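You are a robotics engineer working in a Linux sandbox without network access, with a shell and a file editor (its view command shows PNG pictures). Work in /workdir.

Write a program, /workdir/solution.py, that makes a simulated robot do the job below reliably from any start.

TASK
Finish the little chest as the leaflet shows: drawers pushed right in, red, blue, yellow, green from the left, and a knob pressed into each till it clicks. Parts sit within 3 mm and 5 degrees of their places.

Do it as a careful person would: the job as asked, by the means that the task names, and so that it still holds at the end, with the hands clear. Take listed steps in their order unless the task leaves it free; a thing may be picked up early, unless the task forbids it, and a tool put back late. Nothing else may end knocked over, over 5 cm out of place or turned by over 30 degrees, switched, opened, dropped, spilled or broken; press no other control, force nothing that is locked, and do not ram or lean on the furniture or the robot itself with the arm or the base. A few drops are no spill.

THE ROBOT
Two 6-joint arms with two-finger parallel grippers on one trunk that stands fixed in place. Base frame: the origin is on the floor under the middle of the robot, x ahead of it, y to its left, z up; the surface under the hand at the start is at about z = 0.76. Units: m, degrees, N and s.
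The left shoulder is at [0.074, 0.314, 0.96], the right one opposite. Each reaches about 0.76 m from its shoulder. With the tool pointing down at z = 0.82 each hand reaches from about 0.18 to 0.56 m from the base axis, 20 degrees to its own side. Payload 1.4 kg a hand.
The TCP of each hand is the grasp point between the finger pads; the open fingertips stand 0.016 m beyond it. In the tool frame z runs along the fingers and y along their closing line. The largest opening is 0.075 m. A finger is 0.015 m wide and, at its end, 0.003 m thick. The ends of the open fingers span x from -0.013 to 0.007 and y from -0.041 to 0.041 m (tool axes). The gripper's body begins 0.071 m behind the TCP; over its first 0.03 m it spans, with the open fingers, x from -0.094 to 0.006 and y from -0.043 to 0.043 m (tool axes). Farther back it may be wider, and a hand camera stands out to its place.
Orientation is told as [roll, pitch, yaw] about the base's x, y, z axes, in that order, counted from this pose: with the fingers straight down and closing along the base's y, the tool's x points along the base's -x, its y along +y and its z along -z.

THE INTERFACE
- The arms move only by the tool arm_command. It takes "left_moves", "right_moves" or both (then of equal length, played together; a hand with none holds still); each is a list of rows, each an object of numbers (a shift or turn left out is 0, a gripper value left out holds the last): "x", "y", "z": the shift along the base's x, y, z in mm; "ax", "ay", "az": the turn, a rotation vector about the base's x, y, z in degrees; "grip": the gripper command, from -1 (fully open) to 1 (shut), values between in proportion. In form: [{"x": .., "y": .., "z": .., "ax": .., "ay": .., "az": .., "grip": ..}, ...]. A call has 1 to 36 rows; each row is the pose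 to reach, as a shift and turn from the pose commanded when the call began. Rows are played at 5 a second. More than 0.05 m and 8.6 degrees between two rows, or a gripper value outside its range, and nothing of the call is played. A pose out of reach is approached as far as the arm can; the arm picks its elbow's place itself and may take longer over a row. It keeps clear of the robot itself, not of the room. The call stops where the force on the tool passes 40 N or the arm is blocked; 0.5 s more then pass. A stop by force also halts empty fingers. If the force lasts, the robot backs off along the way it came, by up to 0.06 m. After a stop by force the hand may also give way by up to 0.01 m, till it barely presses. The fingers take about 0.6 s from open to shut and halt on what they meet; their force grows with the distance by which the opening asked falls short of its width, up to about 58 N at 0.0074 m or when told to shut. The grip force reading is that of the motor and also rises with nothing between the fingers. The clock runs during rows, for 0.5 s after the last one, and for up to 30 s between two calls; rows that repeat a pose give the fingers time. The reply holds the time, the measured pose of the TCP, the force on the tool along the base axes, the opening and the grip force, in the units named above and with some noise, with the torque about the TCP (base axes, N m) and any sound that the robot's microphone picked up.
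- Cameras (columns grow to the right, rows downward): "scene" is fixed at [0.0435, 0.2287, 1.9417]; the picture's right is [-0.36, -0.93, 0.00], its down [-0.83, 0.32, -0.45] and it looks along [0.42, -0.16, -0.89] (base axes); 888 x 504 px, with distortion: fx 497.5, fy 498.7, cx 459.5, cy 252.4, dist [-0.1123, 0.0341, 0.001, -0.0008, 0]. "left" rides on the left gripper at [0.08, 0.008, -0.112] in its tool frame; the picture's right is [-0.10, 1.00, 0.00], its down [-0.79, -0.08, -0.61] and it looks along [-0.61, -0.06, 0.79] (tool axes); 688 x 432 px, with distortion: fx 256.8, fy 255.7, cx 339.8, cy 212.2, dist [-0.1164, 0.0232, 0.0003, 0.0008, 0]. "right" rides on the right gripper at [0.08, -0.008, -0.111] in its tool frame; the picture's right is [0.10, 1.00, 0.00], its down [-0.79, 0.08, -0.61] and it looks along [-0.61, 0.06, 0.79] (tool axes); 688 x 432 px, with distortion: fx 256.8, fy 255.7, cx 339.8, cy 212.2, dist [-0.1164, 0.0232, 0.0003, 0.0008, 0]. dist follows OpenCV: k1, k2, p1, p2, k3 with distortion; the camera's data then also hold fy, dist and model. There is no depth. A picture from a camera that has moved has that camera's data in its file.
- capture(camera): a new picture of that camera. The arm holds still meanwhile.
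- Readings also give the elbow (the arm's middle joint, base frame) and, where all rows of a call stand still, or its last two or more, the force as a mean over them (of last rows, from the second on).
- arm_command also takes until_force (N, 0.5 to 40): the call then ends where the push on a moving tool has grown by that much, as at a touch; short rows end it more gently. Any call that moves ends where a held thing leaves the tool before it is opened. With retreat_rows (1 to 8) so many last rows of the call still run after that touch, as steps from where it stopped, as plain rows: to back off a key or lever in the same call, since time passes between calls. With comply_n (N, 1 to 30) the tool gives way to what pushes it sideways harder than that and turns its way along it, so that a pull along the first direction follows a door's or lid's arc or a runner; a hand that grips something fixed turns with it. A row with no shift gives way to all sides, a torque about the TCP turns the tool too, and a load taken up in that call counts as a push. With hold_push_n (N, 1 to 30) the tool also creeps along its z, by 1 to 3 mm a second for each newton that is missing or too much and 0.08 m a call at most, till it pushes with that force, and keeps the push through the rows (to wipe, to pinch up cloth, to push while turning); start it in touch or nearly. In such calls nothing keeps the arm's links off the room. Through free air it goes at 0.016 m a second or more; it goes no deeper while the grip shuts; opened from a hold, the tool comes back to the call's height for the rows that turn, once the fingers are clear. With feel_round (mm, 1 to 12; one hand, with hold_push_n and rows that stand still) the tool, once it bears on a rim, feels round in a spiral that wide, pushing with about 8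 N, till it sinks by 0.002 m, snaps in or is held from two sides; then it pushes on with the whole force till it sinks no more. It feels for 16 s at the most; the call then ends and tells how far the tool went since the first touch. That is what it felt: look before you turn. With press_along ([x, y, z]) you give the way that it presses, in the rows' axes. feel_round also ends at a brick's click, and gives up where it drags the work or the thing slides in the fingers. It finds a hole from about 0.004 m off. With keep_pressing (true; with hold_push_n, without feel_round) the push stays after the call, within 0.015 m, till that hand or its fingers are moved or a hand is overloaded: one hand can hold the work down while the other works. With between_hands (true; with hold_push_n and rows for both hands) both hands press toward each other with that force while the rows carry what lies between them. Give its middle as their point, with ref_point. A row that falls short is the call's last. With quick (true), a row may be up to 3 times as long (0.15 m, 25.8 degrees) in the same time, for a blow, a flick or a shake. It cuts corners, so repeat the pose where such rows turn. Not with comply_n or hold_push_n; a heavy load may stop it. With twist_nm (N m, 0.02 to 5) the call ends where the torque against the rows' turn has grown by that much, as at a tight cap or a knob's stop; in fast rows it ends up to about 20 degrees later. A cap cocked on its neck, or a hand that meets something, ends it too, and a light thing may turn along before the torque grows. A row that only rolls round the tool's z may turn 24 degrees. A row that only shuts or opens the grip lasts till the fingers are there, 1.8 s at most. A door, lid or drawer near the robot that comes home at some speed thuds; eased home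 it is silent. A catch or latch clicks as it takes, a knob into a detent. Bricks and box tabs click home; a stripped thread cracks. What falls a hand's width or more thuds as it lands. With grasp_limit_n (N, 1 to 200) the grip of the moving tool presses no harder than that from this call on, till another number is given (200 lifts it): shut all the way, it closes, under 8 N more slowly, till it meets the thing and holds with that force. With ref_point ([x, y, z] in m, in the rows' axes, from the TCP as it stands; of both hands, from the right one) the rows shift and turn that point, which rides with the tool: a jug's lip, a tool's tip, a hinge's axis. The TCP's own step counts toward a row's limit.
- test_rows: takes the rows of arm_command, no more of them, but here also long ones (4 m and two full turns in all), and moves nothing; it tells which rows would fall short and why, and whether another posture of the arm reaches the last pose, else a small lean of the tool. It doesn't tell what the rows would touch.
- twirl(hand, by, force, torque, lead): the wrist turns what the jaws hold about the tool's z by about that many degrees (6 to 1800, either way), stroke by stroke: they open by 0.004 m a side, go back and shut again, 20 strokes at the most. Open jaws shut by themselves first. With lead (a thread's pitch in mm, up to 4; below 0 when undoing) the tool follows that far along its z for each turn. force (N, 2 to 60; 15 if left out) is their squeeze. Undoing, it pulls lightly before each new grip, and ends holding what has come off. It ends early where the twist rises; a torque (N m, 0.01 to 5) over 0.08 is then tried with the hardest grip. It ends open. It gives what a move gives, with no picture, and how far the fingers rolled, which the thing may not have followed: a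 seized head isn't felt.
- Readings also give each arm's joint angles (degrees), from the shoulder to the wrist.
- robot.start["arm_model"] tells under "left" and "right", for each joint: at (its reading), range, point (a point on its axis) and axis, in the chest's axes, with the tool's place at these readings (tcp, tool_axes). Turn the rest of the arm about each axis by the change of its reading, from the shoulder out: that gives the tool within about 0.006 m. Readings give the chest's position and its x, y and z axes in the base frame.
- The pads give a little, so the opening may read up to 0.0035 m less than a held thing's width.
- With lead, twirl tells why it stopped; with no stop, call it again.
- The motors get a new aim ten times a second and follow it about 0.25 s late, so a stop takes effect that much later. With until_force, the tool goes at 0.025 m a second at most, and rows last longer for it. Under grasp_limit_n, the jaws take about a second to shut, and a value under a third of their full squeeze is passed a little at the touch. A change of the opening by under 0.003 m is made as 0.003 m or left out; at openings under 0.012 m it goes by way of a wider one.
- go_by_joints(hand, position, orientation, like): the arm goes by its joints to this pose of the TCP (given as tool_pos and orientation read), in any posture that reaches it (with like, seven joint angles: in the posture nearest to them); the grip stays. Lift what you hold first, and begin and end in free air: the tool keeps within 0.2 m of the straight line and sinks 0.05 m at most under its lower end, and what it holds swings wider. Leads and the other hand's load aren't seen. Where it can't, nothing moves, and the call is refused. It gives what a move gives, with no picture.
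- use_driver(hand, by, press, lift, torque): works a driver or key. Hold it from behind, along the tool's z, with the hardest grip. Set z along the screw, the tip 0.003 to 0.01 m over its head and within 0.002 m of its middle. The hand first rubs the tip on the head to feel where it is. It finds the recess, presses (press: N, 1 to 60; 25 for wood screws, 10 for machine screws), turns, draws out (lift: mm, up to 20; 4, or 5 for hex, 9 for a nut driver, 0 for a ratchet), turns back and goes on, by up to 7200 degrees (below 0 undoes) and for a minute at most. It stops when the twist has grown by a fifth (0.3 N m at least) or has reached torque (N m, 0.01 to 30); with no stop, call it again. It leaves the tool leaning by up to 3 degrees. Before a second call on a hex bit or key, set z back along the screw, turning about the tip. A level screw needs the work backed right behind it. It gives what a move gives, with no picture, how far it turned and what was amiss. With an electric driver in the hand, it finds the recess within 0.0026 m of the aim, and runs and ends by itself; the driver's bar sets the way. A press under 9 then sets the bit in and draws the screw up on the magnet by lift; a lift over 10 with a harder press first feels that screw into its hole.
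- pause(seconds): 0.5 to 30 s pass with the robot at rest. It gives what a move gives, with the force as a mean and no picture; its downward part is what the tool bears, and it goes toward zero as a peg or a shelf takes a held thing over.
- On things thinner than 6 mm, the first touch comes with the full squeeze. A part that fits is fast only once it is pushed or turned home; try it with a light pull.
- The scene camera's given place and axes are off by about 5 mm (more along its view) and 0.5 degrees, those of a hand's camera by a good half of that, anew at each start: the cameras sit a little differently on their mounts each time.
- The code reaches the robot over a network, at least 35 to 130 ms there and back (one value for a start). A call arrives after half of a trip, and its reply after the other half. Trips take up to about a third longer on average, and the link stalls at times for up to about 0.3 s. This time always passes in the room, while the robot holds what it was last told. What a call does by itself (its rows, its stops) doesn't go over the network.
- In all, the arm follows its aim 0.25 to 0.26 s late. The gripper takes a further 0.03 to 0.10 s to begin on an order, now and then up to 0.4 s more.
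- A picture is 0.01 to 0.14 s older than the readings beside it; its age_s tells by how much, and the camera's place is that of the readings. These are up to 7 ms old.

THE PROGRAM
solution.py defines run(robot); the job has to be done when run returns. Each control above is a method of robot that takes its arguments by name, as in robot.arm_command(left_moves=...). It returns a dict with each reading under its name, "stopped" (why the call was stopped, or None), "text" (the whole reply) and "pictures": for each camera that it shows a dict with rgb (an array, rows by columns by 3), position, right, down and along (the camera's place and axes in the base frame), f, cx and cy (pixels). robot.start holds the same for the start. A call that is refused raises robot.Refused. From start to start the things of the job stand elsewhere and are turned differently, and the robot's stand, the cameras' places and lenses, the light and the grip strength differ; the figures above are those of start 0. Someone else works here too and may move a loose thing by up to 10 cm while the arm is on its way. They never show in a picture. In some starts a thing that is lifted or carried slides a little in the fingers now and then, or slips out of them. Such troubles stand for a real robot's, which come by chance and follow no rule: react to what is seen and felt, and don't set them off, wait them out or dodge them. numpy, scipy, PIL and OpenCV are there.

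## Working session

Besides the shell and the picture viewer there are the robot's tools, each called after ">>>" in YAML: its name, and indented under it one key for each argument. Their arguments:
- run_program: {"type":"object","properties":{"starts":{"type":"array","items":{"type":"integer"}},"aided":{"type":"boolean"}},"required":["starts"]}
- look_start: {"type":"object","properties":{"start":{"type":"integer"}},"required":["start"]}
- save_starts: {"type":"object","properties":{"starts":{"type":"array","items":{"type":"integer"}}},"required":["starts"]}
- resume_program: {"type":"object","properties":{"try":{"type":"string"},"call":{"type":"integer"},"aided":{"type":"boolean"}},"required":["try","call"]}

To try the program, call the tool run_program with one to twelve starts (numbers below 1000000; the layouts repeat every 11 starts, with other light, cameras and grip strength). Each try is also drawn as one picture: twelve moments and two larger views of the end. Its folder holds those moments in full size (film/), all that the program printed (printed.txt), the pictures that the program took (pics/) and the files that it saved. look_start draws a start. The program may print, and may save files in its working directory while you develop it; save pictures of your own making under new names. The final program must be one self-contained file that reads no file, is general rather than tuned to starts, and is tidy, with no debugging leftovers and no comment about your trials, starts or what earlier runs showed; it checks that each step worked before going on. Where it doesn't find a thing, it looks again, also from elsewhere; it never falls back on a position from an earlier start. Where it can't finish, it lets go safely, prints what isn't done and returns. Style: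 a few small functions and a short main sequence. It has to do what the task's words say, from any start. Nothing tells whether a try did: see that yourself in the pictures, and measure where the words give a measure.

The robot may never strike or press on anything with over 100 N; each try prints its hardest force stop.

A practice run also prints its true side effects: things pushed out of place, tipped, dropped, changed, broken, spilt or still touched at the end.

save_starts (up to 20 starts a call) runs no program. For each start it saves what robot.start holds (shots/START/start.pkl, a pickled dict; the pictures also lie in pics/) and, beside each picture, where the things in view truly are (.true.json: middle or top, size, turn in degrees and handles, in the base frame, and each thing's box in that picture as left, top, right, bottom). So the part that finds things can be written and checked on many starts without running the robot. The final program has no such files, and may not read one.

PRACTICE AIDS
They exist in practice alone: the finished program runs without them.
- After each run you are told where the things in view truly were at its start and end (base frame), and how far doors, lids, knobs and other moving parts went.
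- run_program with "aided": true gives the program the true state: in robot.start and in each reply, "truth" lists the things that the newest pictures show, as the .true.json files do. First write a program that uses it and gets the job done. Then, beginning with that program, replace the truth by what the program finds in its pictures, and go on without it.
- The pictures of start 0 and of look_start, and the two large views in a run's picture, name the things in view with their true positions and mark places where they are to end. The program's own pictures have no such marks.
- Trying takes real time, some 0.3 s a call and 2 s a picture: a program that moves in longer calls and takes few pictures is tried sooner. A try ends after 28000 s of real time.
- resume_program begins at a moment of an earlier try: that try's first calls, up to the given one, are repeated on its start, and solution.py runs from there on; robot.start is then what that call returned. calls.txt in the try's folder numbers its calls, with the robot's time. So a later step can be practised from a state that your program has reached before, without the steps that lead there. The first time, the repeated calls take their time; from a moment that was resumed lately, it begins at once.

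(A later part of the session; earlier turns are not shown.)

View /workdir/v/a.png

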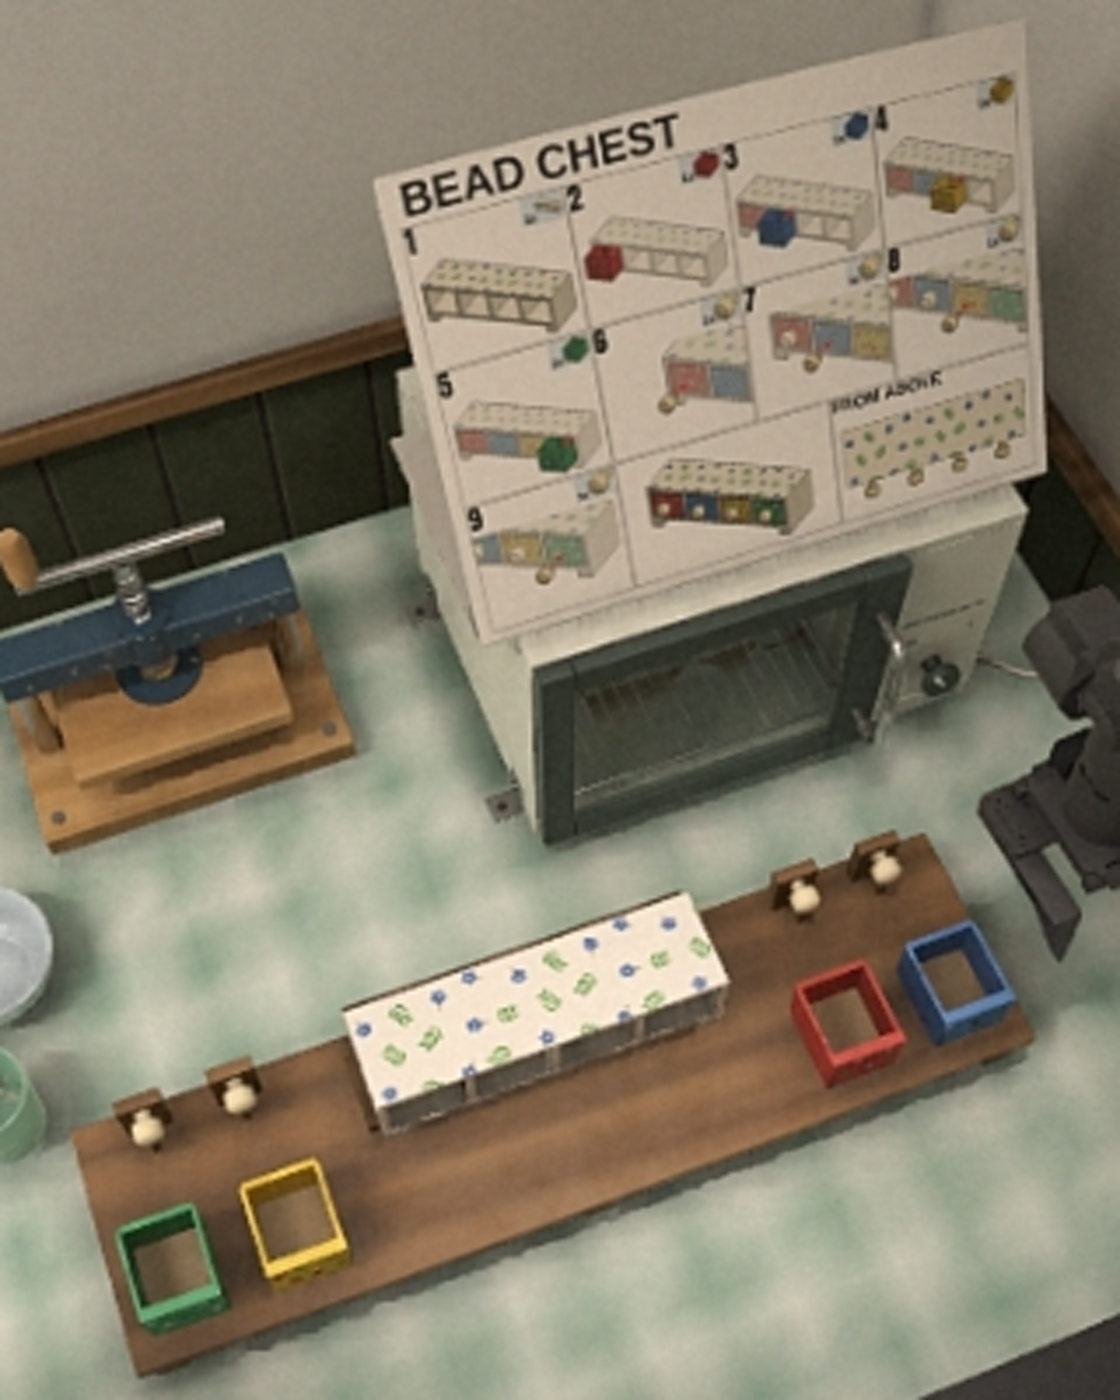

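```bash
cd /workdir; python3 -c "
import cv2,numpy as np
ims=[cv2.imread(f'shots/{s}/pics/000_scene.png') for s in range(20)]
print([i.shape for i in ims])
for k in range(0,20,6):
    g=ims[k:k+6]
    while len(g)<6: g.append(np.zeros_like(ims[0]))
    g=[cv2.resize(i,(888,504)) for i in g]
    cv2.imwrite(f'v/m{k}.png',np.vstack([np.hstack(g[i:i+2]) for i in (0,2,4)]))
"
```

```text
[(504, 888, 3), (504, 888, 3), (504, 888, 3), (504, 888, 3), (504, 888, 3), (504, 888, 3), (504, 888, 3), (504, 888, 3), (504, 888, 3), (504, 888, 3), (504, 888, 3), (504, 888, 3), (504, 888, 3), (504, 888, 3), (504, 888, 3), (504, 888, 3), (504, 888, 3), (504, 888, 3), (504, 888, 3), (504, 888, 3)]
```

View /workdir/v/m0.png

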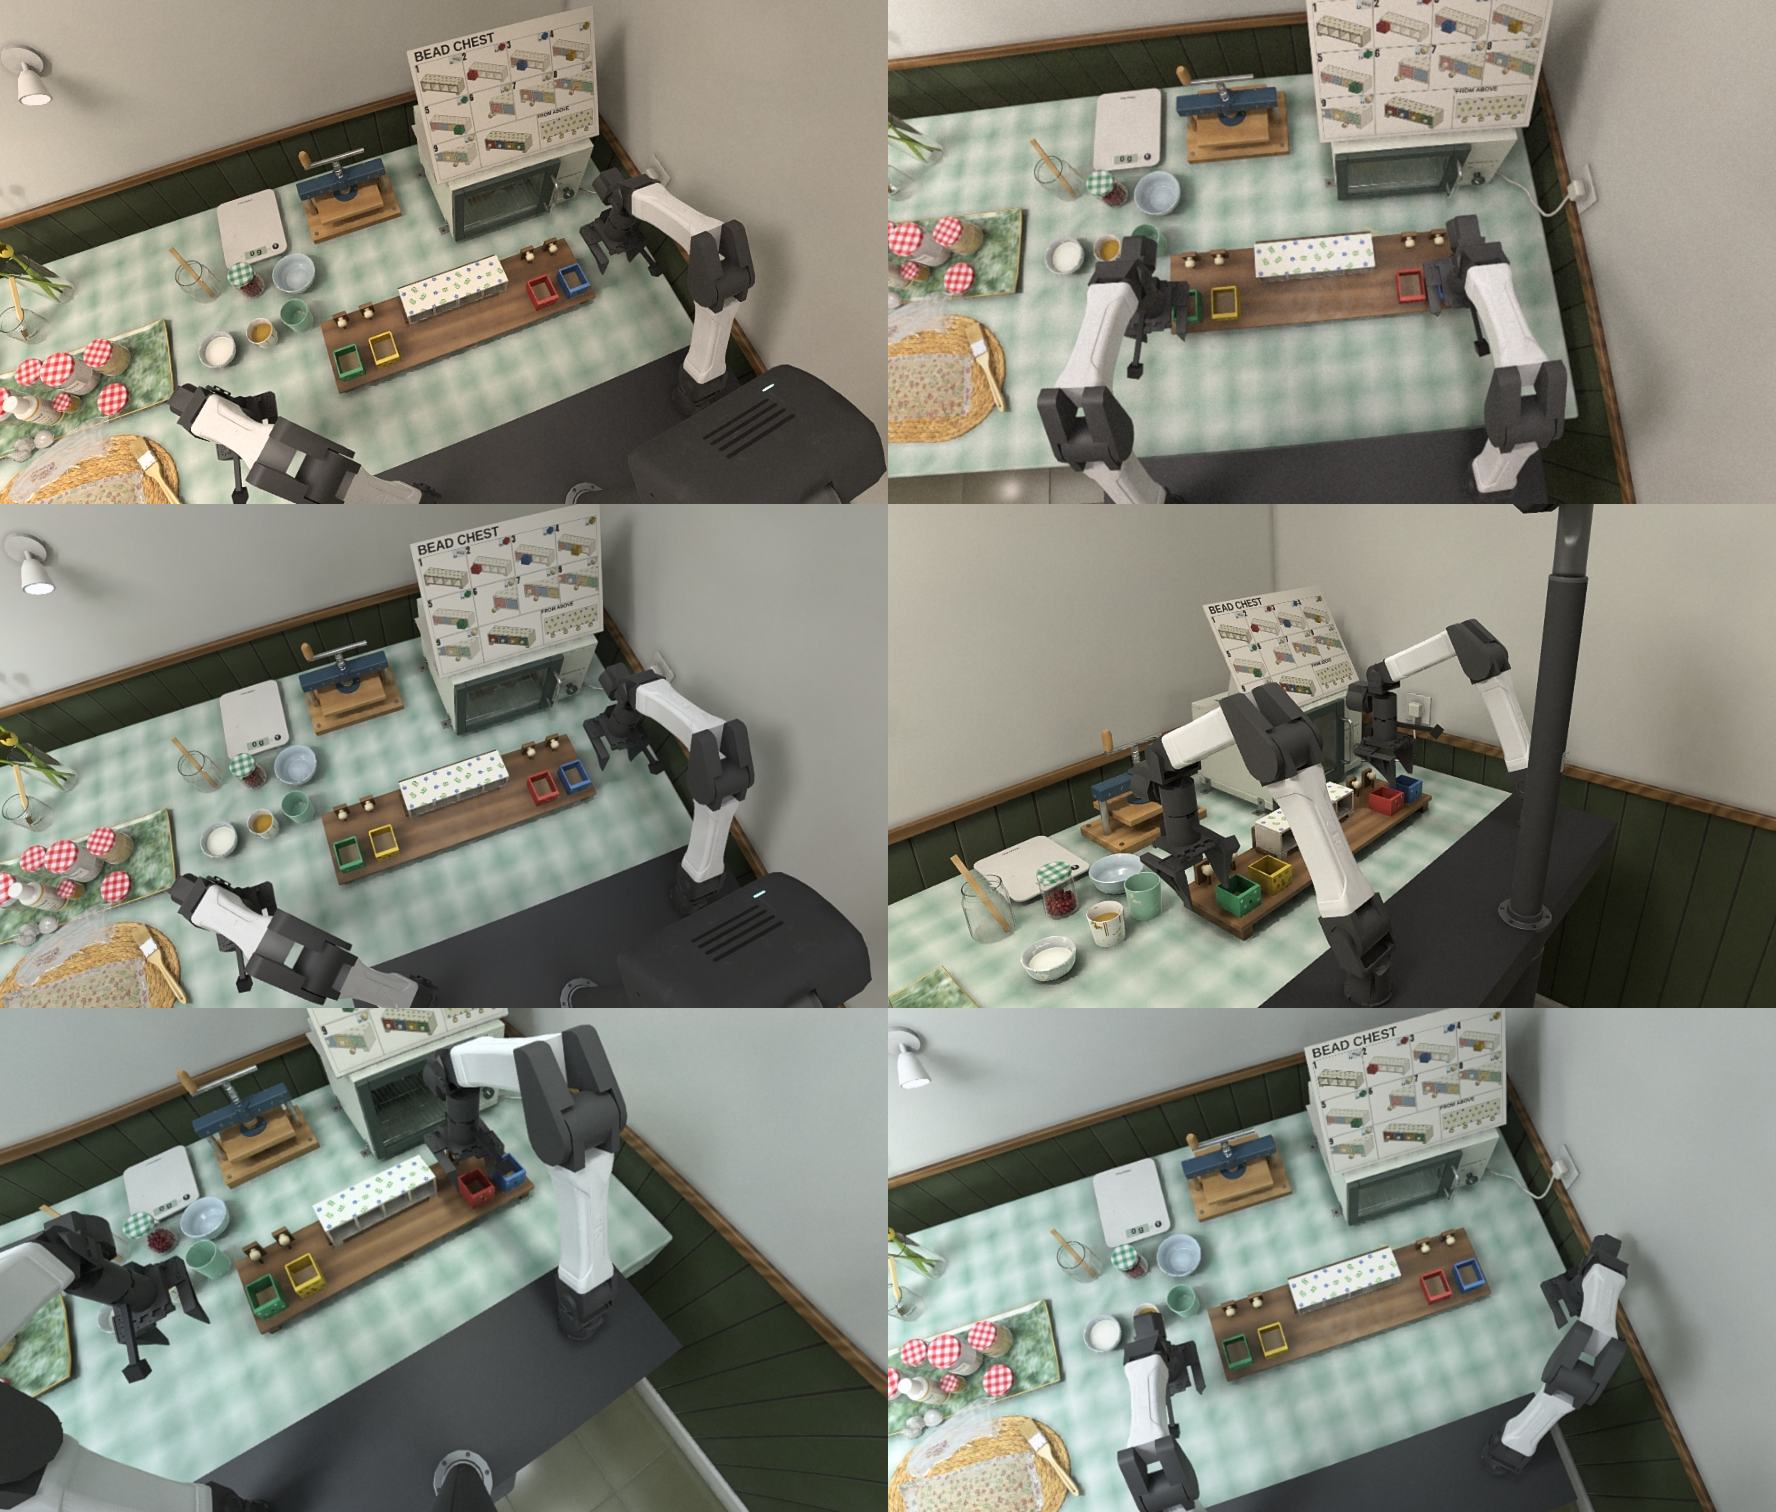

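View /workdir/v/m6.png

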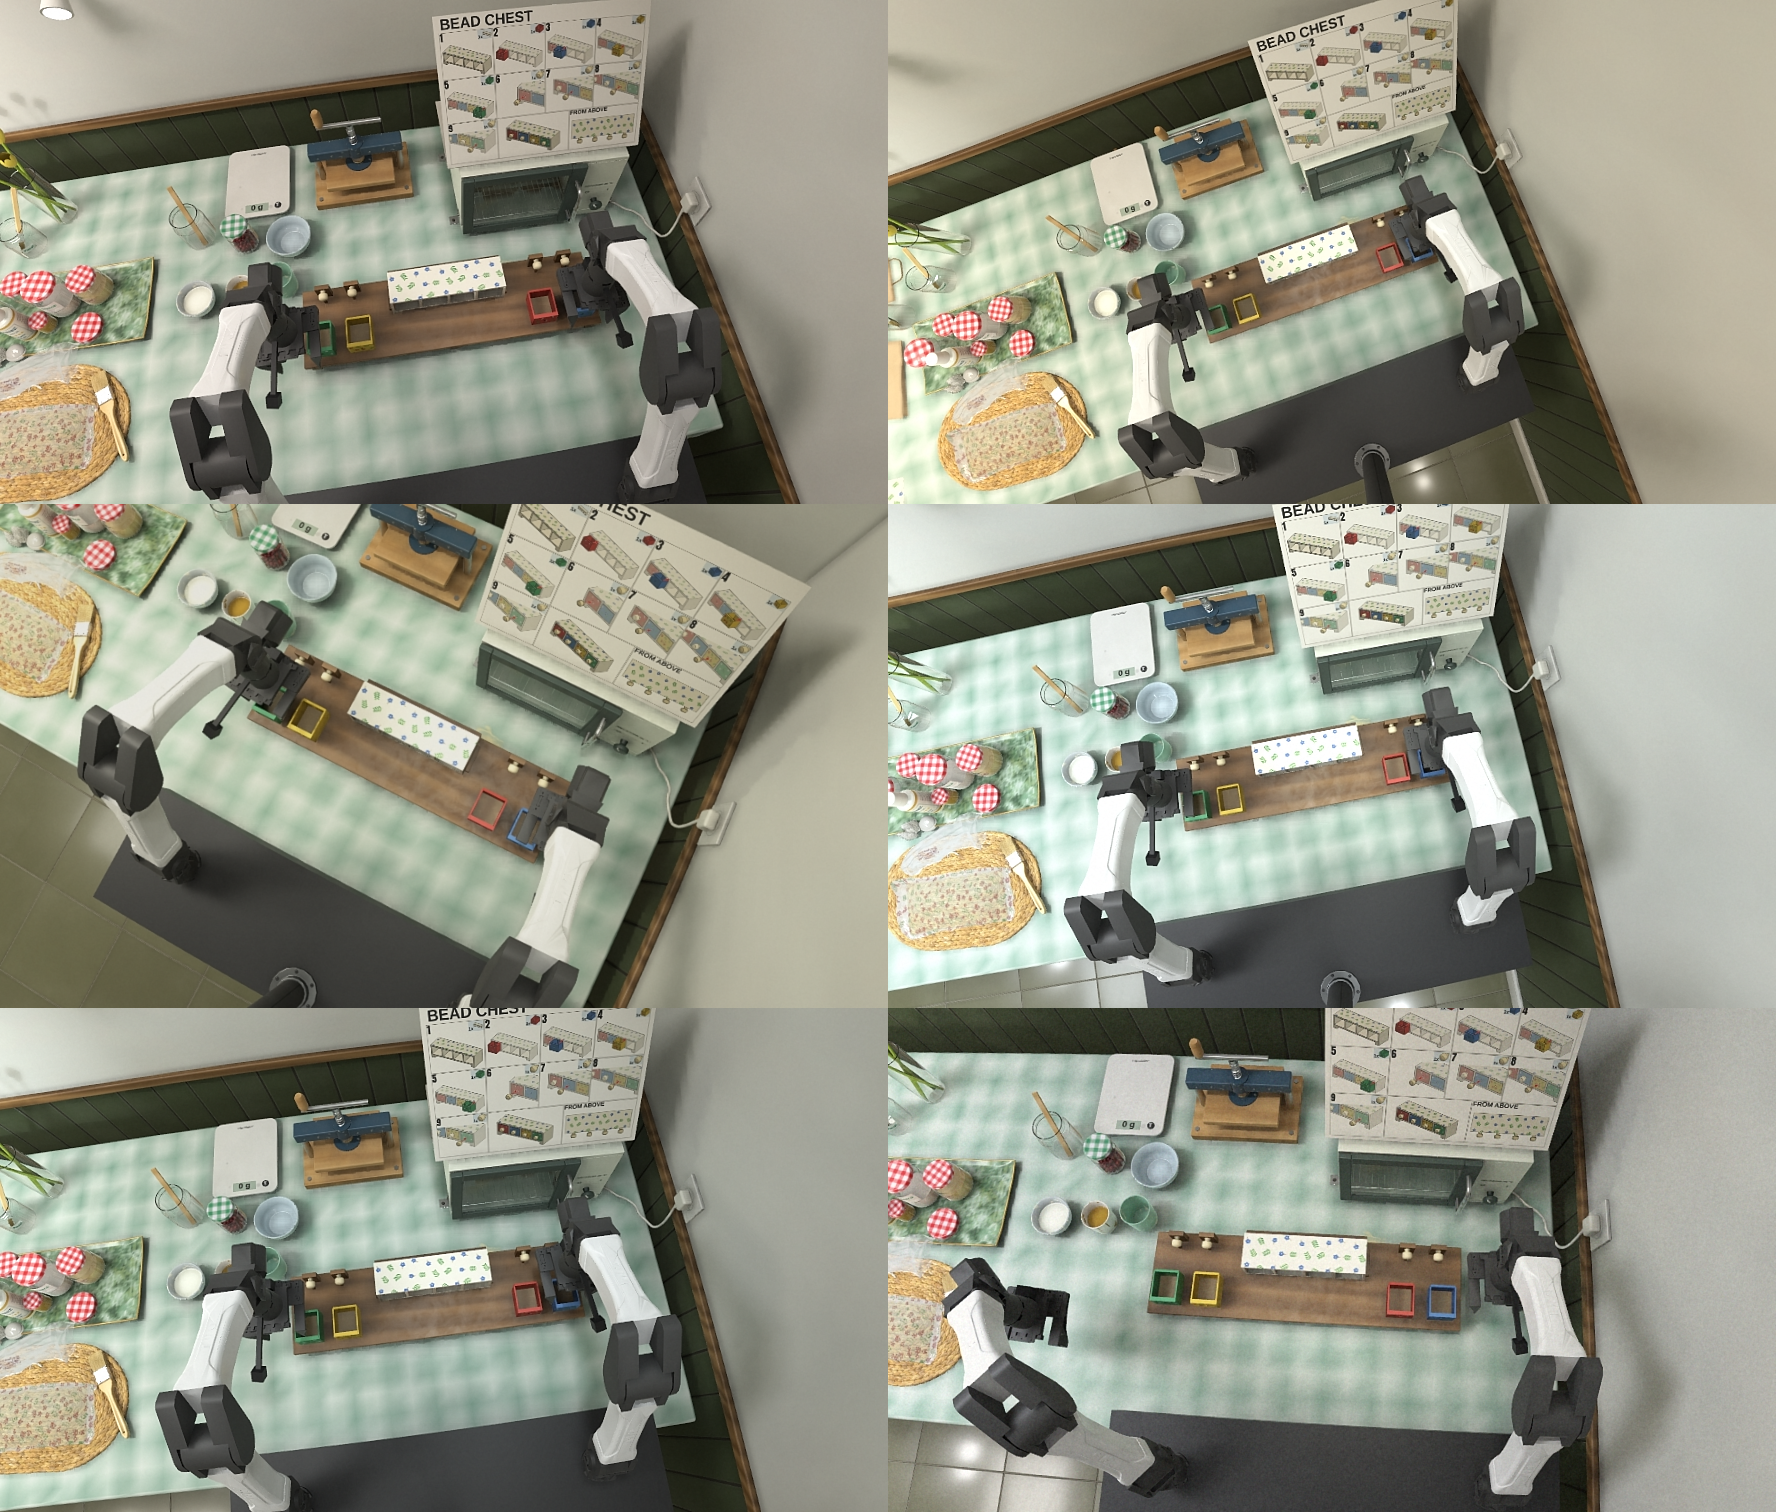

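>>> look_start:
  start: 1

```text
clock: 0.0
left_tool_pos: [0.3982, 0.2993, 0.8848]
left_orientation: [0.5, -0.4, -0.5]
left_contact_force: [0.2, -0.3, 0.1]
left_ft_torque: [-0.02, 0.0, -0.03]
left_grip_width: 0.075
left_finger_force: 0.0
left_joint angles: [0.3, 26.6, 0.0, 93.3, 59.7, 90.5, -0.2]
left_elbow: [0.1979, 0.2992, 1.1959]
right_tool_pos: [0.3975, -0.2997, 0.8845]
right_orientation: [-0.4, -0.1, 0.5]
right_contact_force: [-0.2, 0.3, -0.1]
right_ft_torque: [0.01, -0.02, -0.04]
right_grip_width: 0.075
right_finger_force: 0.0
right_joint angles: [0.3, 26.8, 0.0, 93.3, 59.9, 90.4, -0.2]
right_elbow: [0.199, -0.2991, 1.196]
chest position: [0.0, 0.0, 0.9599]
chest axes: [[1.0, 0.0, 0.0], [0.0, 1.0, 0.0], [0.0, 0.0, 1.0]]
pictures: runs/002_start1/pics/000_scene.png, runs/002_start1/pics/000_right.png, runs/002_start1/pics/000_left.png
```

View /workdir/runs/002_start1/pics/000_scene.png

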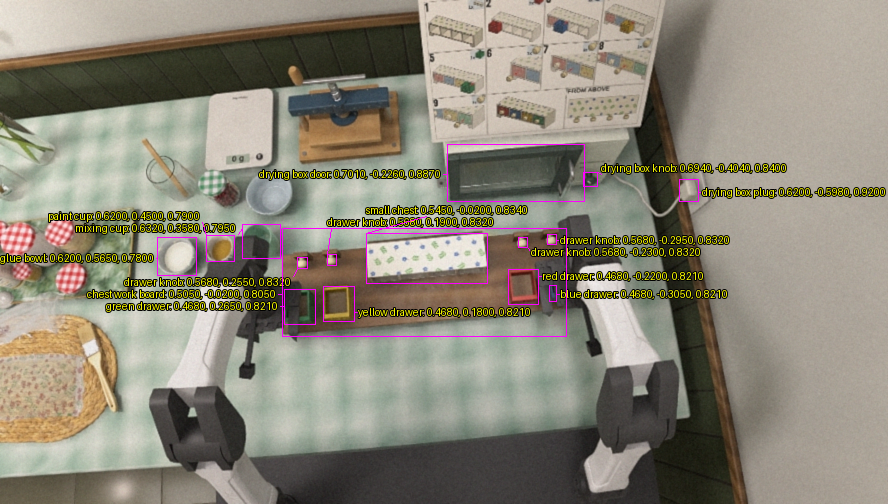

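View /workdir/runs/002_start1/pics/000_right.png

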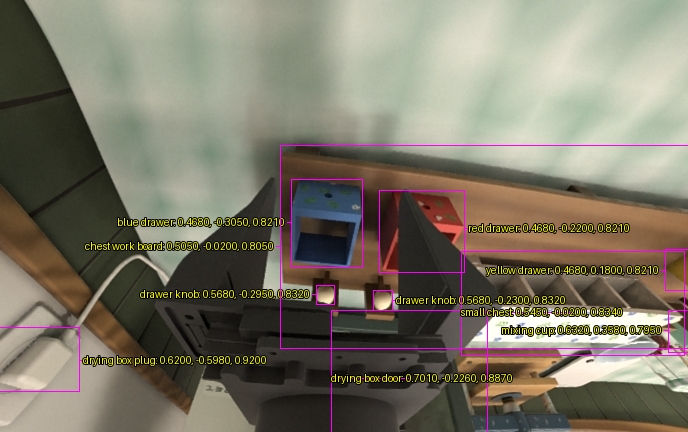

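```bash
cd /workdir; cat shots/1/pics/000_right.true.json; echo; python3 -c "
import cv2,numpy as np
a=cv2.imread('shots/1/pics/000_right.png');b=cv2.imread('shots/1/pics/000_left.png')
cv2.imwrite('v/a.png',cv2.resize(np.vstack([a,b]),None,fx=2,fy=2,interpolation=cv2.INTER_CUBIC))
"
```

```text
{"time_s": 0.0, "things": [{"name": "red drawer", "centre": [0.468, -0.22, 0.821], "size": [0.054, 0.042, 0.066], "yaw": -90.0, "tilt": 90, "foot_top_z": [0.8, 0.842], "box": [379, 190, 464, 272]}, {"name": "blue drawer", "centre": [0.468, -0.305, 0.821], "size": [0.054, 0.042, 0.066], "yaw": -90.0, "tilt": 90, "foot_top_z": [0.8, 0.842], "box": [291, 179, 362, 267]}, {"name": "yellow drawer", "centre": [0.468, 0.18, 0.821], "size": [0.054, 0.042, 0.066], "yaw": -90.0, "tilt": 90, "foot_top_z": [0.8, 0.842], "box": [665, 249, 694, 290]}, {"name": "green drawer", "centre": [0.468, 0.265, 0.821], "size": [0.054, 0.042, 0.066], "yaw": -90.0, "tilt": 90, "foot_top_z": [0.8, 0.842]}, {"name": "drawer knob", "centre": [0.568, 0.255, 0.832], "size": [0.02, 0.02, 0.03], "yaw": -90.0, "tilt": 90, "foot_top_z": [0.821, 0.842]}, {"name": "drawer knob", "centre": [0.568, 0.19, 0.832], "size": [0.02, 0.02, 0.03], "yaw": -90.0, "tilt": 90, "foot_top_z": [0.821, 0.842]}, {"name": "drawer knob", "centre": [0.568, -0.23, 0.832], "size": [0.02, 0.02, 0.03], "yaw": -90.0, "tilt": 90, "foot_top_z": [0.821, 0.842], "box": [373, 290, 392, 310]}, {"name": "drawer knob", "centre": [0.568, -0.295, 0.832], "size": [0.02, 0.02, 0.03], "yaw": -90.0, "tilt": 90, "foot_top_z": [0.821, 0.842], "box": [316, 285, 334, 304]}, {"name": "mixing cup", "centre": [0.632, 0.358, 0.795], "size": [0.068, 0.066, 0.07], "yaw": -90.0, "tilt": 0, "foot_top_z": [0.76, 0.83], "box": [668, 310, 696, 352]}, {"name": "paint cup",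 "centre": [0.62, 0.45, 0.79], "size": [0.064, 0.062, 0.06], "yaw": -90.0, "tilt": 0, "foot_top_z": [0.76, 0.82]}, {"name": "drying box door", "centre": [0.701, -0.226, 0.887], "handles": [[0.66, -0.336, 0.887]], "moves": "turns", "axis": [0.0, 0.0, -1.0], "pivot": [0.696, -0.082, 0.776], "now": 0.0, "shut_open": [0.0, 110.0], "box": [331, 310, 487, 446]}, {"name": "chest work board", "centre": [0.505, -0.02, 0.805], "size": [0.66, 0.18, 0.09], "yaw": -90.0, "tilt": 0, "foot_top_z": [0.76, 0.85], "box": [280, 145, 695, 348]}, {"name": "drying box knob", "centre": [0.694, -0.404, 0.84], "handles": [[0.69, -0.404, 0.84]], "moves": "turns", "axis": [1.0, 0.0, 0.0], "pivot": [0.71, -0.404, 0.84], "now": -35.0, "shut_open": [-35.0, 35.0]}, {"name": "small chest", "centre": [0.545, -0.02, 0.834], "size": [0.251, 0.073, 0.067], "yaw": -90.0, "tilt": 0, "foot_top_z": [0.8, 0.867], "box": [461, 251, 684, 355]}, {"name": "glue bowl", "centre": [0.62, 0.565, 0.78], "size": [0.09, 0.088, 0.041], "yaw": -90.0, "tilt": 0, "foot_top_z": [0.76, 0.801]}, {"name": "drying box plug", "centre": [0.62, -0.598, 0.92], "size": [0.036, 0.04, 0.043], "yaw": -180.0, "tilt": 90, "foot_top_z": [0.9, 0.94], "box": [-3, 327, 79, 391]}]}
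```

View /workdir/v/a.png

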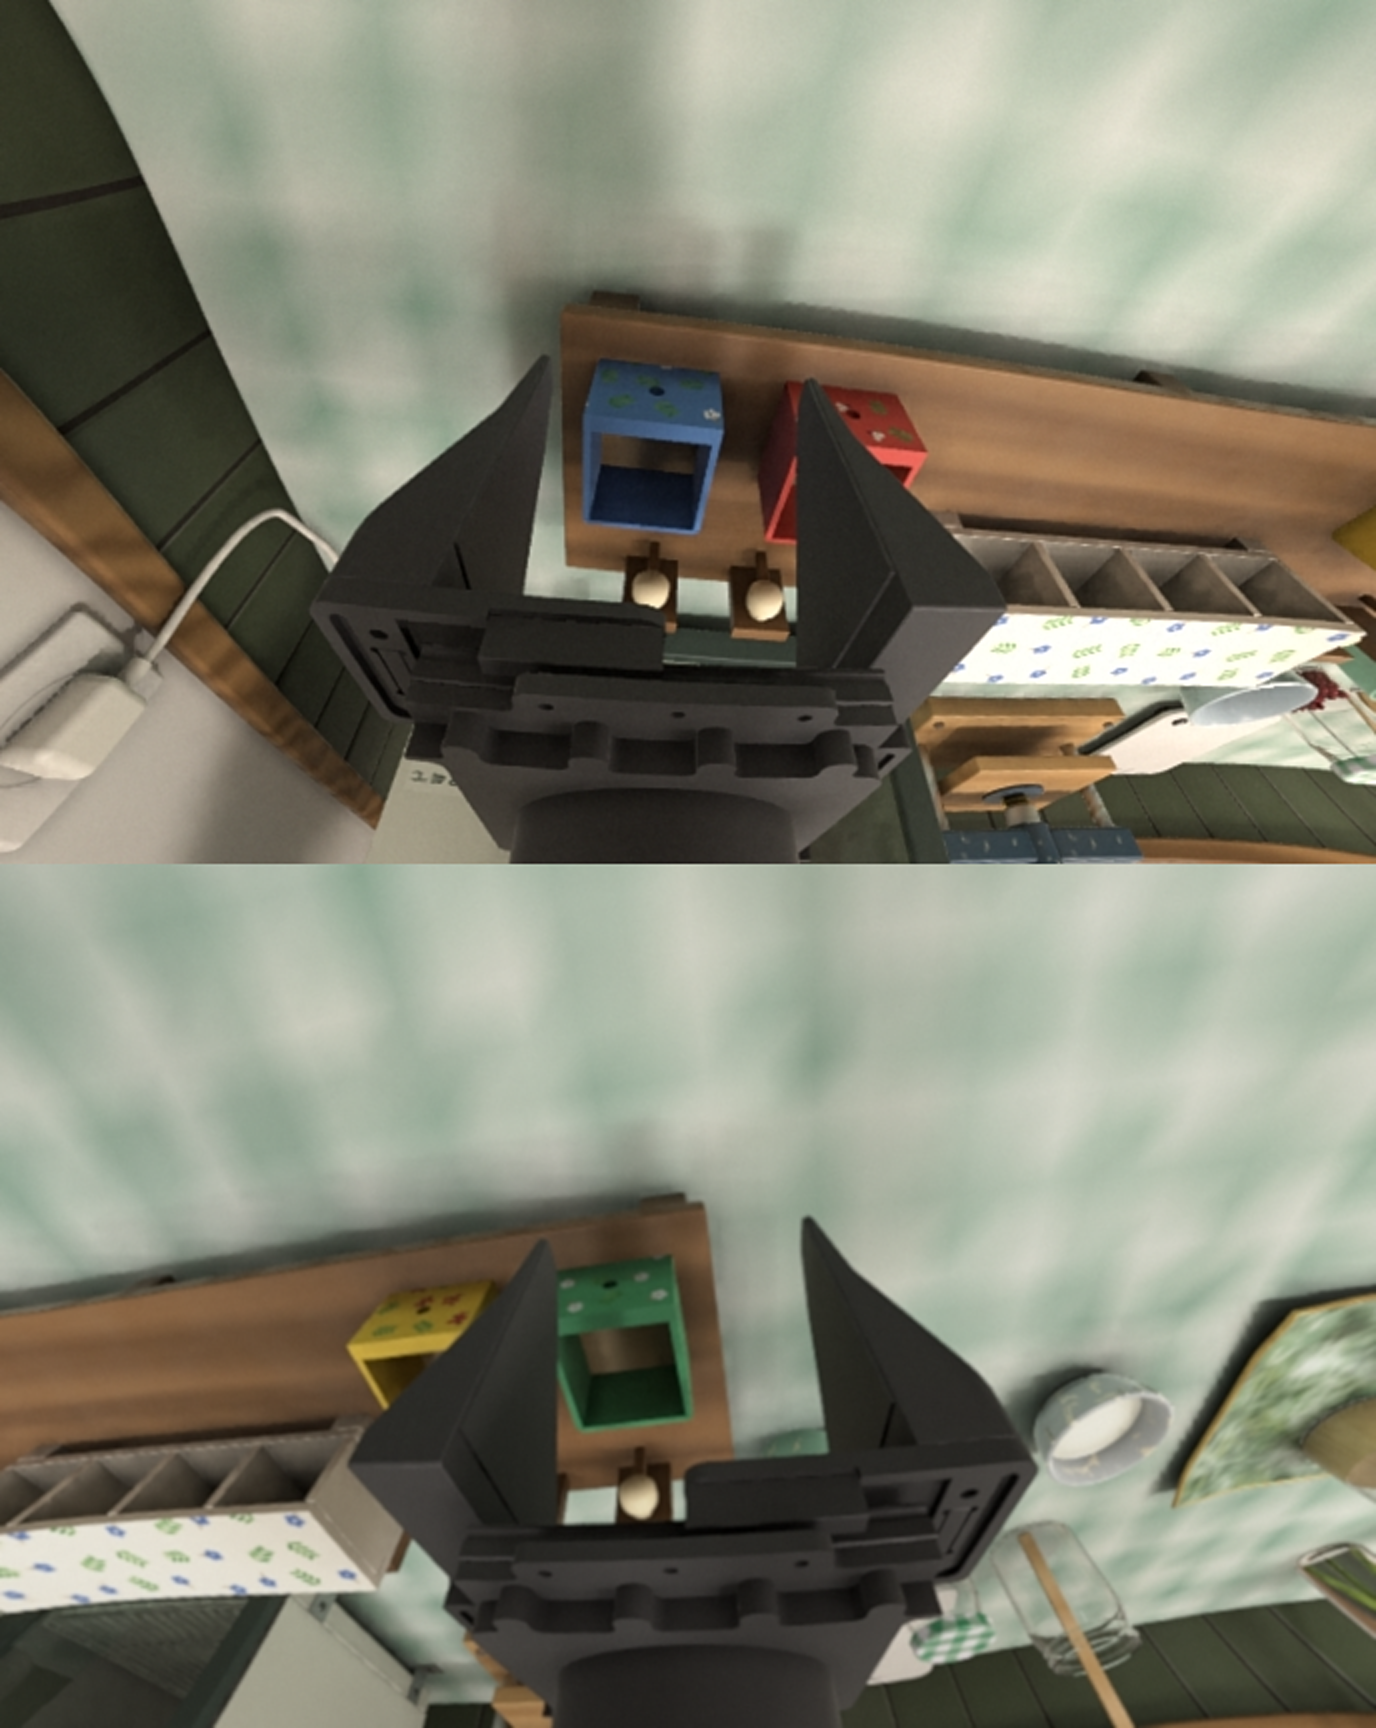

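```bash
mkdir -p /workdir/dev && cd /workdir/dev && cat > kin.py <<'EOF'
import numpy as np, pickle
from scipy.spatial.transform import Rotation as Rot
from scipy.optimize import least_squares
st=pickle.load(open('/workdir/shots/1/start.pkl','rb'))
R0=np.diag([-1.,1,-1])
def ori(r,p,y): return Rot.from_euler('xyz',[r,p,y],degrees=True).as_matrix()@R0
def fk(m,q,pts=False):
    R=np.eye(3); t=np.zeros(3); P=[]
    for i in range(7):
        a=np.array(m['axis'][i]); p=np.array(m['point'][i])
        P.append(R@p+t+[0,0,.96])
        if np.linalg.norm(a)<.5: continue
        Ri=Rot.from_rotvec(a/np.linalg.norm(a)*np.radians(q[i]-m['at'][i])).as_matrix()
        t=t+R@(p-Ri@p); R=R@Ri
    if pts: return np.array(P)
    return R@np.array(m['tcp'])+t+[0,0,.96], R@np.array(m['tool_axes']).T
def ik(m,p,R):
    idx=[0,1,3,4,5,6]
    lo=np.array(m['range'])[idx,0]; hi=np.array(m['range'])[idx,1]
    def full(x):
        q=np.zeros(7); q[idx]=x; return q
    def f(x):
        pp,RR=fk(m,full(x))
        return np.r_[(pp-p)*1000, Rot.from_matrix(RR@R.T).as_rotvec()*200]
    r=least_squares(f,np.array(m['at'])[idx],bounds=(lo,hi))
    return full(r.x), np.linalg.norm(r.fun)
if __name__=='__main__':
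    m=st['arm_model']['right']
    for tilt in (0,20,30,40,50):
        print('tilt',tilt)
        for x in (0.35,0.40,0.45,0.5,0.56):
            s=''
            for y in (-0.42,-0.3,-0.1,0,0.05,0.1,0.17):
                q,e=ik(m,np.array([x,y,0.83]),ori(0,-tilt,0))
                s+=' | '+(' '.join('%4.0f'%v for v in q[[0,3,4,5,6]]) if e<1 else '   -- %4.0f             '%e)
            print(x,s)
EOF
python3 kin.py
```

```text
tilt 0
0.35  |  -20  108   46   90  -20 |   -0  114   44   90   -0 |   31   97   50   90   31 |   42   76   59   90   42 |   46   59   67   90   46 |   50   26   82   90   50 |    --   33             
0.4  |  -17   93   52   90  -17 |   -0   99   49   90   -0 |   28   82   56   90   28 |   38   57   67   90   38 |   42   29   81   90   42 |    --   19              |    --   52             
0.45  |  -15   75   59   90  -15 |   -0   82   56   90   -0 |   25   62   65   90   25 |    --    2              |    --   21              |    --   42              |    --   73             
0.5  |  -14   50   71   90  -14 |   -0   59   67   90   -0 |   22   19   86   90   22 |    --   29              |    --   46              |    --   65              |    --   94             
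0.56  |    --   21              |    --   13              |    --   35              |    --   61              |    --   77              |    --   95              |    --  122             
tilt 20
0.35  |  -24  128   22   82  -22 |   -0  135   19   90   -0 |   36  117   27  102   34 |   48   97   37  105   46 |   52   83   43  106   50 |   56   66   52  106   54 |    --    5             
0.4  |  -20  117   25   83  -19 |   -0  123   22   90   -0 |   32  106   30  100   30 |   43   86   40  103   41 |   47   71   48  105   45 |   51   49   59  105   49 |    --   20             
0.45  |  -18  103   29   84  -17 |   -0  109   26   90   -0 |   28   93   34   99   27 |   39   71   46  102   37 |   43   53   55  104   41 |    --    4              |    --   38             
0.5  |  -16   88   35   85  -15 |   -0   94   31   90   -0 |   25   77   40   98   24 |   35   49   55  101   34 |    --    4              |    --   25              |    --   57             
0.56  |  -14   64   45   85  -13 |   -0   71   41   90   -0 |   22   48   53   98   21 |    --   15              |    --   33              |    --   52              |    --   82             
tilt 30
0.35  |  -26  138    9   77  -23 |   -0  145    6   90   -0 |   39  127   15  108   35 |   51  106   26  113   47 |   55   93   33  114   51 |   59   76   41  115   55 |   62   40   60  116   59
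0.4  |  -22  128   10   79  -19 |   -0  134    7   90   -0 |   34  117   16  106   30 |   45   97   27  111   41 |   50   83   35  112   46 |   54   65   44  114   50 |    --    5             
0.45  |  -19  116   13   81  -17 |   -0  121   10   90   -0 |   30  105   19  105   27 |   41   85   31  109   37 |   45   70   39  111   41 |   49   48   50  112   45 |    --   21             
0.5  |  -17  102   18   82  -15 |   -0  108   14   90   -0 |   27   92   24  103   24 |   37   69   36  108   33 |   42   51   46  109   37 |    --    5              |    --   39             
0.56  |  -15   82   26   83  -13 |   -0   88   22   90   -0 |   24   71   32  102   21 |   33   39   49  106   30 |    --   11              |    --   31              |    --   63             
tilt 40
0.35  |  -29  148   -5   72  -23 |   -0  155   -9   90   -0 |   43  135    2  116   35 |   54  114   14  121   47 |   58  101   22  123   51 |   62   86   31  124   55 |   65   55   47  126   59
0.4  |  -24  138   -5   75  -19 |   -0  144   -9   90   -0 |   37  127    2  113   30 |   48  106   14  119   41 |   53   93   22  121   45 |   56   77   31  122   49 |   60   42   50  124   53
0.45  |  -21  127   -3   77  -16 |   -0  133   -7   90   -0 |   32  116    3  110   26 |   43   96   16  116   36 |   48   83   24  118   40 |   52   65   34  120   44 |    --    5             
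0.5  |  -18  114    1   78  -14 |   -0  120   -3   90   -0 |   29  104    7  108   23 |   39   84   19  114   32 |   44   69   28  116   36 |   47   47   40  118   40 |    --   21             
0.56  |  -16   97    7   80  -12 |   -0  103    3   90   -0 |   25   87   13  106   20 |   35   64   27  112   28 |   39   43   38  114   32 |    --   11              |    --   44             
tilt 50
0.35  |  -32  157  -22   66  -22 |   -0  165  -28   90   -0 |   46  143  -13  124   34 |   58  121    2  130   45 |   61  108   10  132   50 |   64   93   19  134   53 |   68   66   35  135   58
0.4  |  -26  147  -23   70  -18 |   -0  154  -28   90   -0 |   40  135  -14  119   28 |   51  115   -0  127   39 |   55  102    8  129   43 |   59   87   17  131   47 |   63   58   34  133   51
0.45  |  -22  137  -21   73  -15 |   -0  143  -26   90   -0 |   35  126  -14  116   24 |   46  106   -0  123   34 |   50   93    8  126   38 |   54   78   18  128   41 |   58   44   37  131   46
0.5  |  -19  125  -18   75  -13 |   -0  131  -22   90   -0 |   30  115  -11  113   21 |   41   96    2  120   29 |   46   82   10  123   33 |   50   65   21  126   37 |    --    4             
0.56  |  -17  109  -12   77  -11 |   -0  115  -16   90   -0 |   27   99   -5  110   18 |   37   79    8  117   26 |   41   64   17  120   29 |   45   40   31  123   33 |    --   26             
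```

```bash
cd /workdir/dev && cat > lib0.py <<'EOF'
import numpy as np, pickle, cv2
from scipy.spatial.transform import Rotation as Rot
R0=np.diag([-1.,1,-1])
def ori(r,p,y): return Rot.from_euler('xyz',[r,p,y],degrees=True).as_matrix()@R0
class Arm:
    def __init__(s,robot,hand):
        s.robot=robot; s.hand=hand; s.last=robot.start; s.n=0
    def pose(s):
        return np.array(s.last[s.hand+'_tool_pos']), ori(*s.last[s.hand+'_orientation'])
    def rows(s,rows,**kw):
        s.last=s.robot.arm_command(**{s.hand+'_moves':rows},**kw)
        r=s.last; h=s.hand
        print(h,'t',r['clock'],'pos',r[h+'_tool_pos'],'ori',r[h+'_orientation'],'F',r[h+'_contact_force'],'w',r[h+'_grip_width'],r[h+'_finger_force'],'stop',r['stopped'],list(r.get('pictures',{})))
        return r
    def shift(s,d,w=(0,0,0),grip=None,step=25.,hold=0,**kw):
        d=np.array(d,float); w=np.array(w,float)
        n=int(max(1,np.ceil(np.linalg.norm(d)/step),np.ceil(np.linalg.norm(w)/6)))
        rows=[]
        for i in list(range(1,n+1))+[n]*hold:
            r=dict(zip(('x','y','z','ax','ay','az'),map(float,np.r_[d,w]*i/n)))
            if grip is not None: r['grip']=grip
            rows.append(r)
        return s.rows(rows,**kw)
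    def goto(s,p,R,**kw):
        p0,Rm=s.pose()
        print('goto',np.round(p,4))
        return s.shift((np.array(p)-p0)*1000,np.degrees(Rot.from_matrix(R@Rm.T).as_rotvec()),**kw)
    def snap(s,name,cam=None):
        r=s.robot.capture(camera=cam or s.hand)
        pickle.dump(r,open(name+'.pkl','wb'))
        return r
EOF
cat > e1.py <<'EOF'
def run(robot):
    R=Arm(robot,'right'); L=Arm(robot,'left')
    R.shift((0,0,50)); print(R.last['text'])
    R.goto((0.36,-0.3,0.93),ori(0,-40,0))
    R.goto((0.36,-0.05,0.90),ori(0,-40,0)); print(R.snap('c0')['text'])
    R.goto((0.40,-0.05,0.86),ori(0,-40,0)); R.snap('c1')
    R.goto((0.43,-0.05,0.845),ori(0,-45,0)); R.snap('c2')
    R.goto((0.43,-0.11,0.845),ori(0,-55,0)); R.snap('c3')
    R.shift((0,0,0),grip=1,hold=3); R.snap('c4')
    R.shift((0,0,0),grip=-1,hold=3)
    R.goto((0.43,-0.11,0.89),ori(0,-40,0))
    R.goto((0.36,-0.22,0.88),ori(0,-40,0)); R.snap('d0')
    R.goto((0.355,-0.22,0.84),ori(0,-40,0)); R.snap('d1')
    R.goto((0.36,-0.22,0.90),ori(0,-40,0))
    R.goto((0.48,-0.23,0.885),ori(0,-30,0)); R.snap('k0')
    R.goto((0.49,-0.23,0.875),ori(0,0,0)); R.snap('k1')
    R.goto((0.49,-0.22,0.90),ori(0,0,-60)); R.snap('k2')
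    R.goto((0.515,-0.225,0.88),ori(0,0,-90)); R.snap('k3')
    R.goto((0.49,-0.22,0.92),ori(0,0,0))
    R.goto((0.36,-0.08,0.92),ori(0,0,0))
    L.last=R.last
    L.shift((0,0,70))
    L.goto((0.36,0.10,0.96),ori(0,0,-90))
    L.goto((0.36,0.08,0.96),Rot.from_euler('z',-90,degrees=True).as_matrix()@ori(0,-45,0)); L.snap('g0')
    R.last=L.last
    R.shift((0,0,0),grip=1,hold=3); L.snap('g1'); L.snap('s1','scene')
EOF
cat lib0.py e1.py > ../solution.py
```

```text
(no output)
```

>>> run_program:
  starts: [7]
  aided: true

```text
start 7: the program ran to its end; ended at 42 s after 36 calls; force stops 0; side effects: none; picture: runs/003_start7/film.png
truly, at the start (base frame, m): red drawer middle [0.418, -0.22, 0.821], turned -90.0 degrees; blue drawer middle [0.418, -0.305, 0.821], turned -90.0 degrees; yellow drawer middle [0.418, 0.18, 0.821], turned -90.0 degrees; green drawer middle [0.418, 0.265, 0.821], turned -90.0 degrees; drawer knob middle [0.518, 0.255, 0.832], turned -90.0 degrees; drawer knob middle [0.518, 0.19, 0.832], turned -90.0 degrees; drawer knob middle [0.518, -0.23, 0.832], turned -90.0 degrees; drawer knob middle [0.518, -0.295, 0.832], turned -90.0 degrees; mixing cup middle [0.582, 0.358, 0.795], turned -90.0 degrees; paint cup middle [0.57, 0.45, 0.79], turned -90.0 degrees; drying box door middle [0.651, -0.226, 0.887], turned to 0.0 degrees (shut 0.0, open 110.0); drying box knob middle [0.644, -0.404, 0.84], turned to -35.0 degrees (shut -35.0, open 35.0); chest work board middle [0.455, -0.02, 0.805], turned -90.0 degrees; small chest middle [0.495, -0.02, 0.834], turned -90.0 degrees; bead bowl middle [0.7, 0.34, 0.783], turned -90.0 degrees; glue bowl middle [0.57, 0.565, 0.78], turned -90.0 degrees
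truly, at the end (base frame, m): red drawer middle [0.418, -0.22, 0.821], turned -90.0 degrees; blue drawer middle [0.418, -0.305, 0.821], turned -90.0 degrees; yellow drawer middle [0.418, 0.18, 0.821], turned -90.0 degrees; green drawer middle [0.418, 0.265, 0.821], turned -90.0 degrees; drawer knob middle [0.518, 0.255, 0.832], turned -90.0 degrees; drawer knob middle [0.518, 0.19, 0.832], turned -90.0 degrees; drawer knob middle [0.518, -0.23, 0.832], turned -90.0 degrees; drawer knob middle [0.518, -0.295, 0.832], turned -90.0 degrees; chest work board middle [0.455, -0.02, 0.805], turned -90.0 degrees; small chest middle [0.495, -0.02, 0.834], turned -90.0 degrees; drying box door middle [0.651, -0.226, 0.887], turned to 0.0 degrees (shut 0.0, open 110.0); mixing cup middle [0.582, 0.358, 0.795], turned -90.0 degrees; drying box knob middle [0.644, -0.404, 0.84], turned to -35.0 degrees (shut -35.0, open 35.0)
truly, parts that move: drying box door turns from 0 (shut) to 110 (open) degrees: 0 at the start, 0 to 0 on the way, 0 at the end; drying box knob turns from -35 (shut) to 35 (open) degrees: -35 at the start, -35 to -35 on the way, -35 at the end
2.9, -0.8] w 0.075 0.0 stop None []
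taken
goto [ 0.4  -0.05  0.86]
right t 7.0 pos [0.3987, -0.0483, 0.8607] ori [-0.6, -39.6, -0.1] F [-3.5, -2.4, 0.6] w 0.075 0.0 stop None []
goto [ 0.43  -0.05   0.845]
right t 8.1 pos [0.4316, -0.045, 0.8501] ori [1.5, -45.4, -0.6] F [0.0, 0.3, 1.7] w 0.075 0.1 stop None []
goto [ 0.43  -0.11   0.845]
right t 9.3 pos [0.4305, -0.1122, 0.8379] ori [-1.7, -54.0, 1.4] F [2.4, 1.8, -1.5] w 0.075 0.0 stop None []
right t 11.2 pos [0.4309, -0.1129, 0.8376] ori [-1.7, -54.0, 1.2] F [1.8, 1.5, -0.3] w 0.0 40.9 stop None []
right t 13.2 pos [0.431, -0.1134, 0.8376] ori [-1.7, -54.0, 1.2] F [1.5, 0.7, -1.0] w 0.075 0.1 stop None []
goto [ 0.43 -0.11  0.89]
right t 14.4 pos [0.4286, -0.1123, 0.8853] ori [-1.2, -40.1, 0.7] F [-0.2, -0.5, -1.4] w 0.075 0.1 stop None []
goto [ 0.36 -0.22  0.88]
right t 16.2 pos [0.3617, -0.2187, 0.8879] ori [1.1, -40.2, -1.2] F [2.5, 2.1, 0.3] w 0.075 0.0 stop None []
goto [ 0.355 -0.22   0.84 ]
right t 17.3 pos [0.3573, -0.2188, 0.8449] ori [0.9, -40.5, -0.7] F [0.3, -0.3, 1.7] w 0.075 0.0 stop None []
goto [ 0.36 -0.22  0.9 ]
right t 18.5 pos [0.3556, -0.2213, 0.8891] ori [-0.3, -39.3, 0.4] F [-0.1, 0.5, -2.1] w 0.075 0.0 stop None []
goto [ 0.48  -0.23   0.885]
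right t 20.1 pos [0.4816, -0.2263, 0.8942] ori [-0.4, -30.9, 0.0] F [-4.6, -0.6, -1.4] w 0.075 0.0 stop None []
goto [ 0.49  -0.23   0.875]
right t 21.9 pos [0.4897, -0.2325, 0.8738] ori [-0.2, -0.1, 0.1] F [-5.5, -1.4, -1.6] w 0.075 0.0 stop None []
goto [ 0.49 -0.22  0.9 ]
right t 24.9 pos [0.4882, -0.2201, 0.8905] ori [-0.6, 0.8, -59.3] F [-2.9, 0.4, -1.1] w 0.075 0.0 stop None []
goto [ 0.515 -0.225  0.88 ]
right t 26.7 pos [0.517, -0.2238, 0.8836] ori [0.7, 0.1, -90.0] F [3.2, 0.7, 0.0] w 0.075 0.1 stop None []
goto [ 0.49 -0.22  0.92]
right t 30.6 pos [0.4887, -0.2234, 0.9246] ori [0.3, -0.3, -0.9] F [-5.2, -1.7, -1.3] w 0.075 0.1 stop None []
goto [ 0.36 -0.08  0.92]
right t 32.8 pos [0.3603, -0.0777, 0.9125] ori [0.0, 0.5, 0.6] F [4.3, 2.2, 0.6] w 0.075 0.0 stop None []
left t 33.9 pos [0.3954, 0.3029, 0.951] ori [0.1, 1.0, 0.1] F [-2.0, 0.5, -2.3] w 0.075 0.0 stop None []
goto [0.36 0.1  0.96]
left t 37.8 pos [0.3609, 0.1007, 0.9668] ori [0.5, -1.1, -89.5] F [-2.3, 4.3, -2.4] w 0.075 0.1 stop None []
goto [0.36 0.08 0.96]
left t 40.1 pos [0.3603, 0.0786, 0.9555] ori [-0.4, -44.1, -90.4] F [3.5, -1.1, 1.4] w 0.075 0.0 stop None []
right t 41.9 pos [0.36, -0.078, 0.9122] ori [0.0, 0.6, 0.7] F [2.0, 1.6, 0.3] w 0.0 28.2 stop None []
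```

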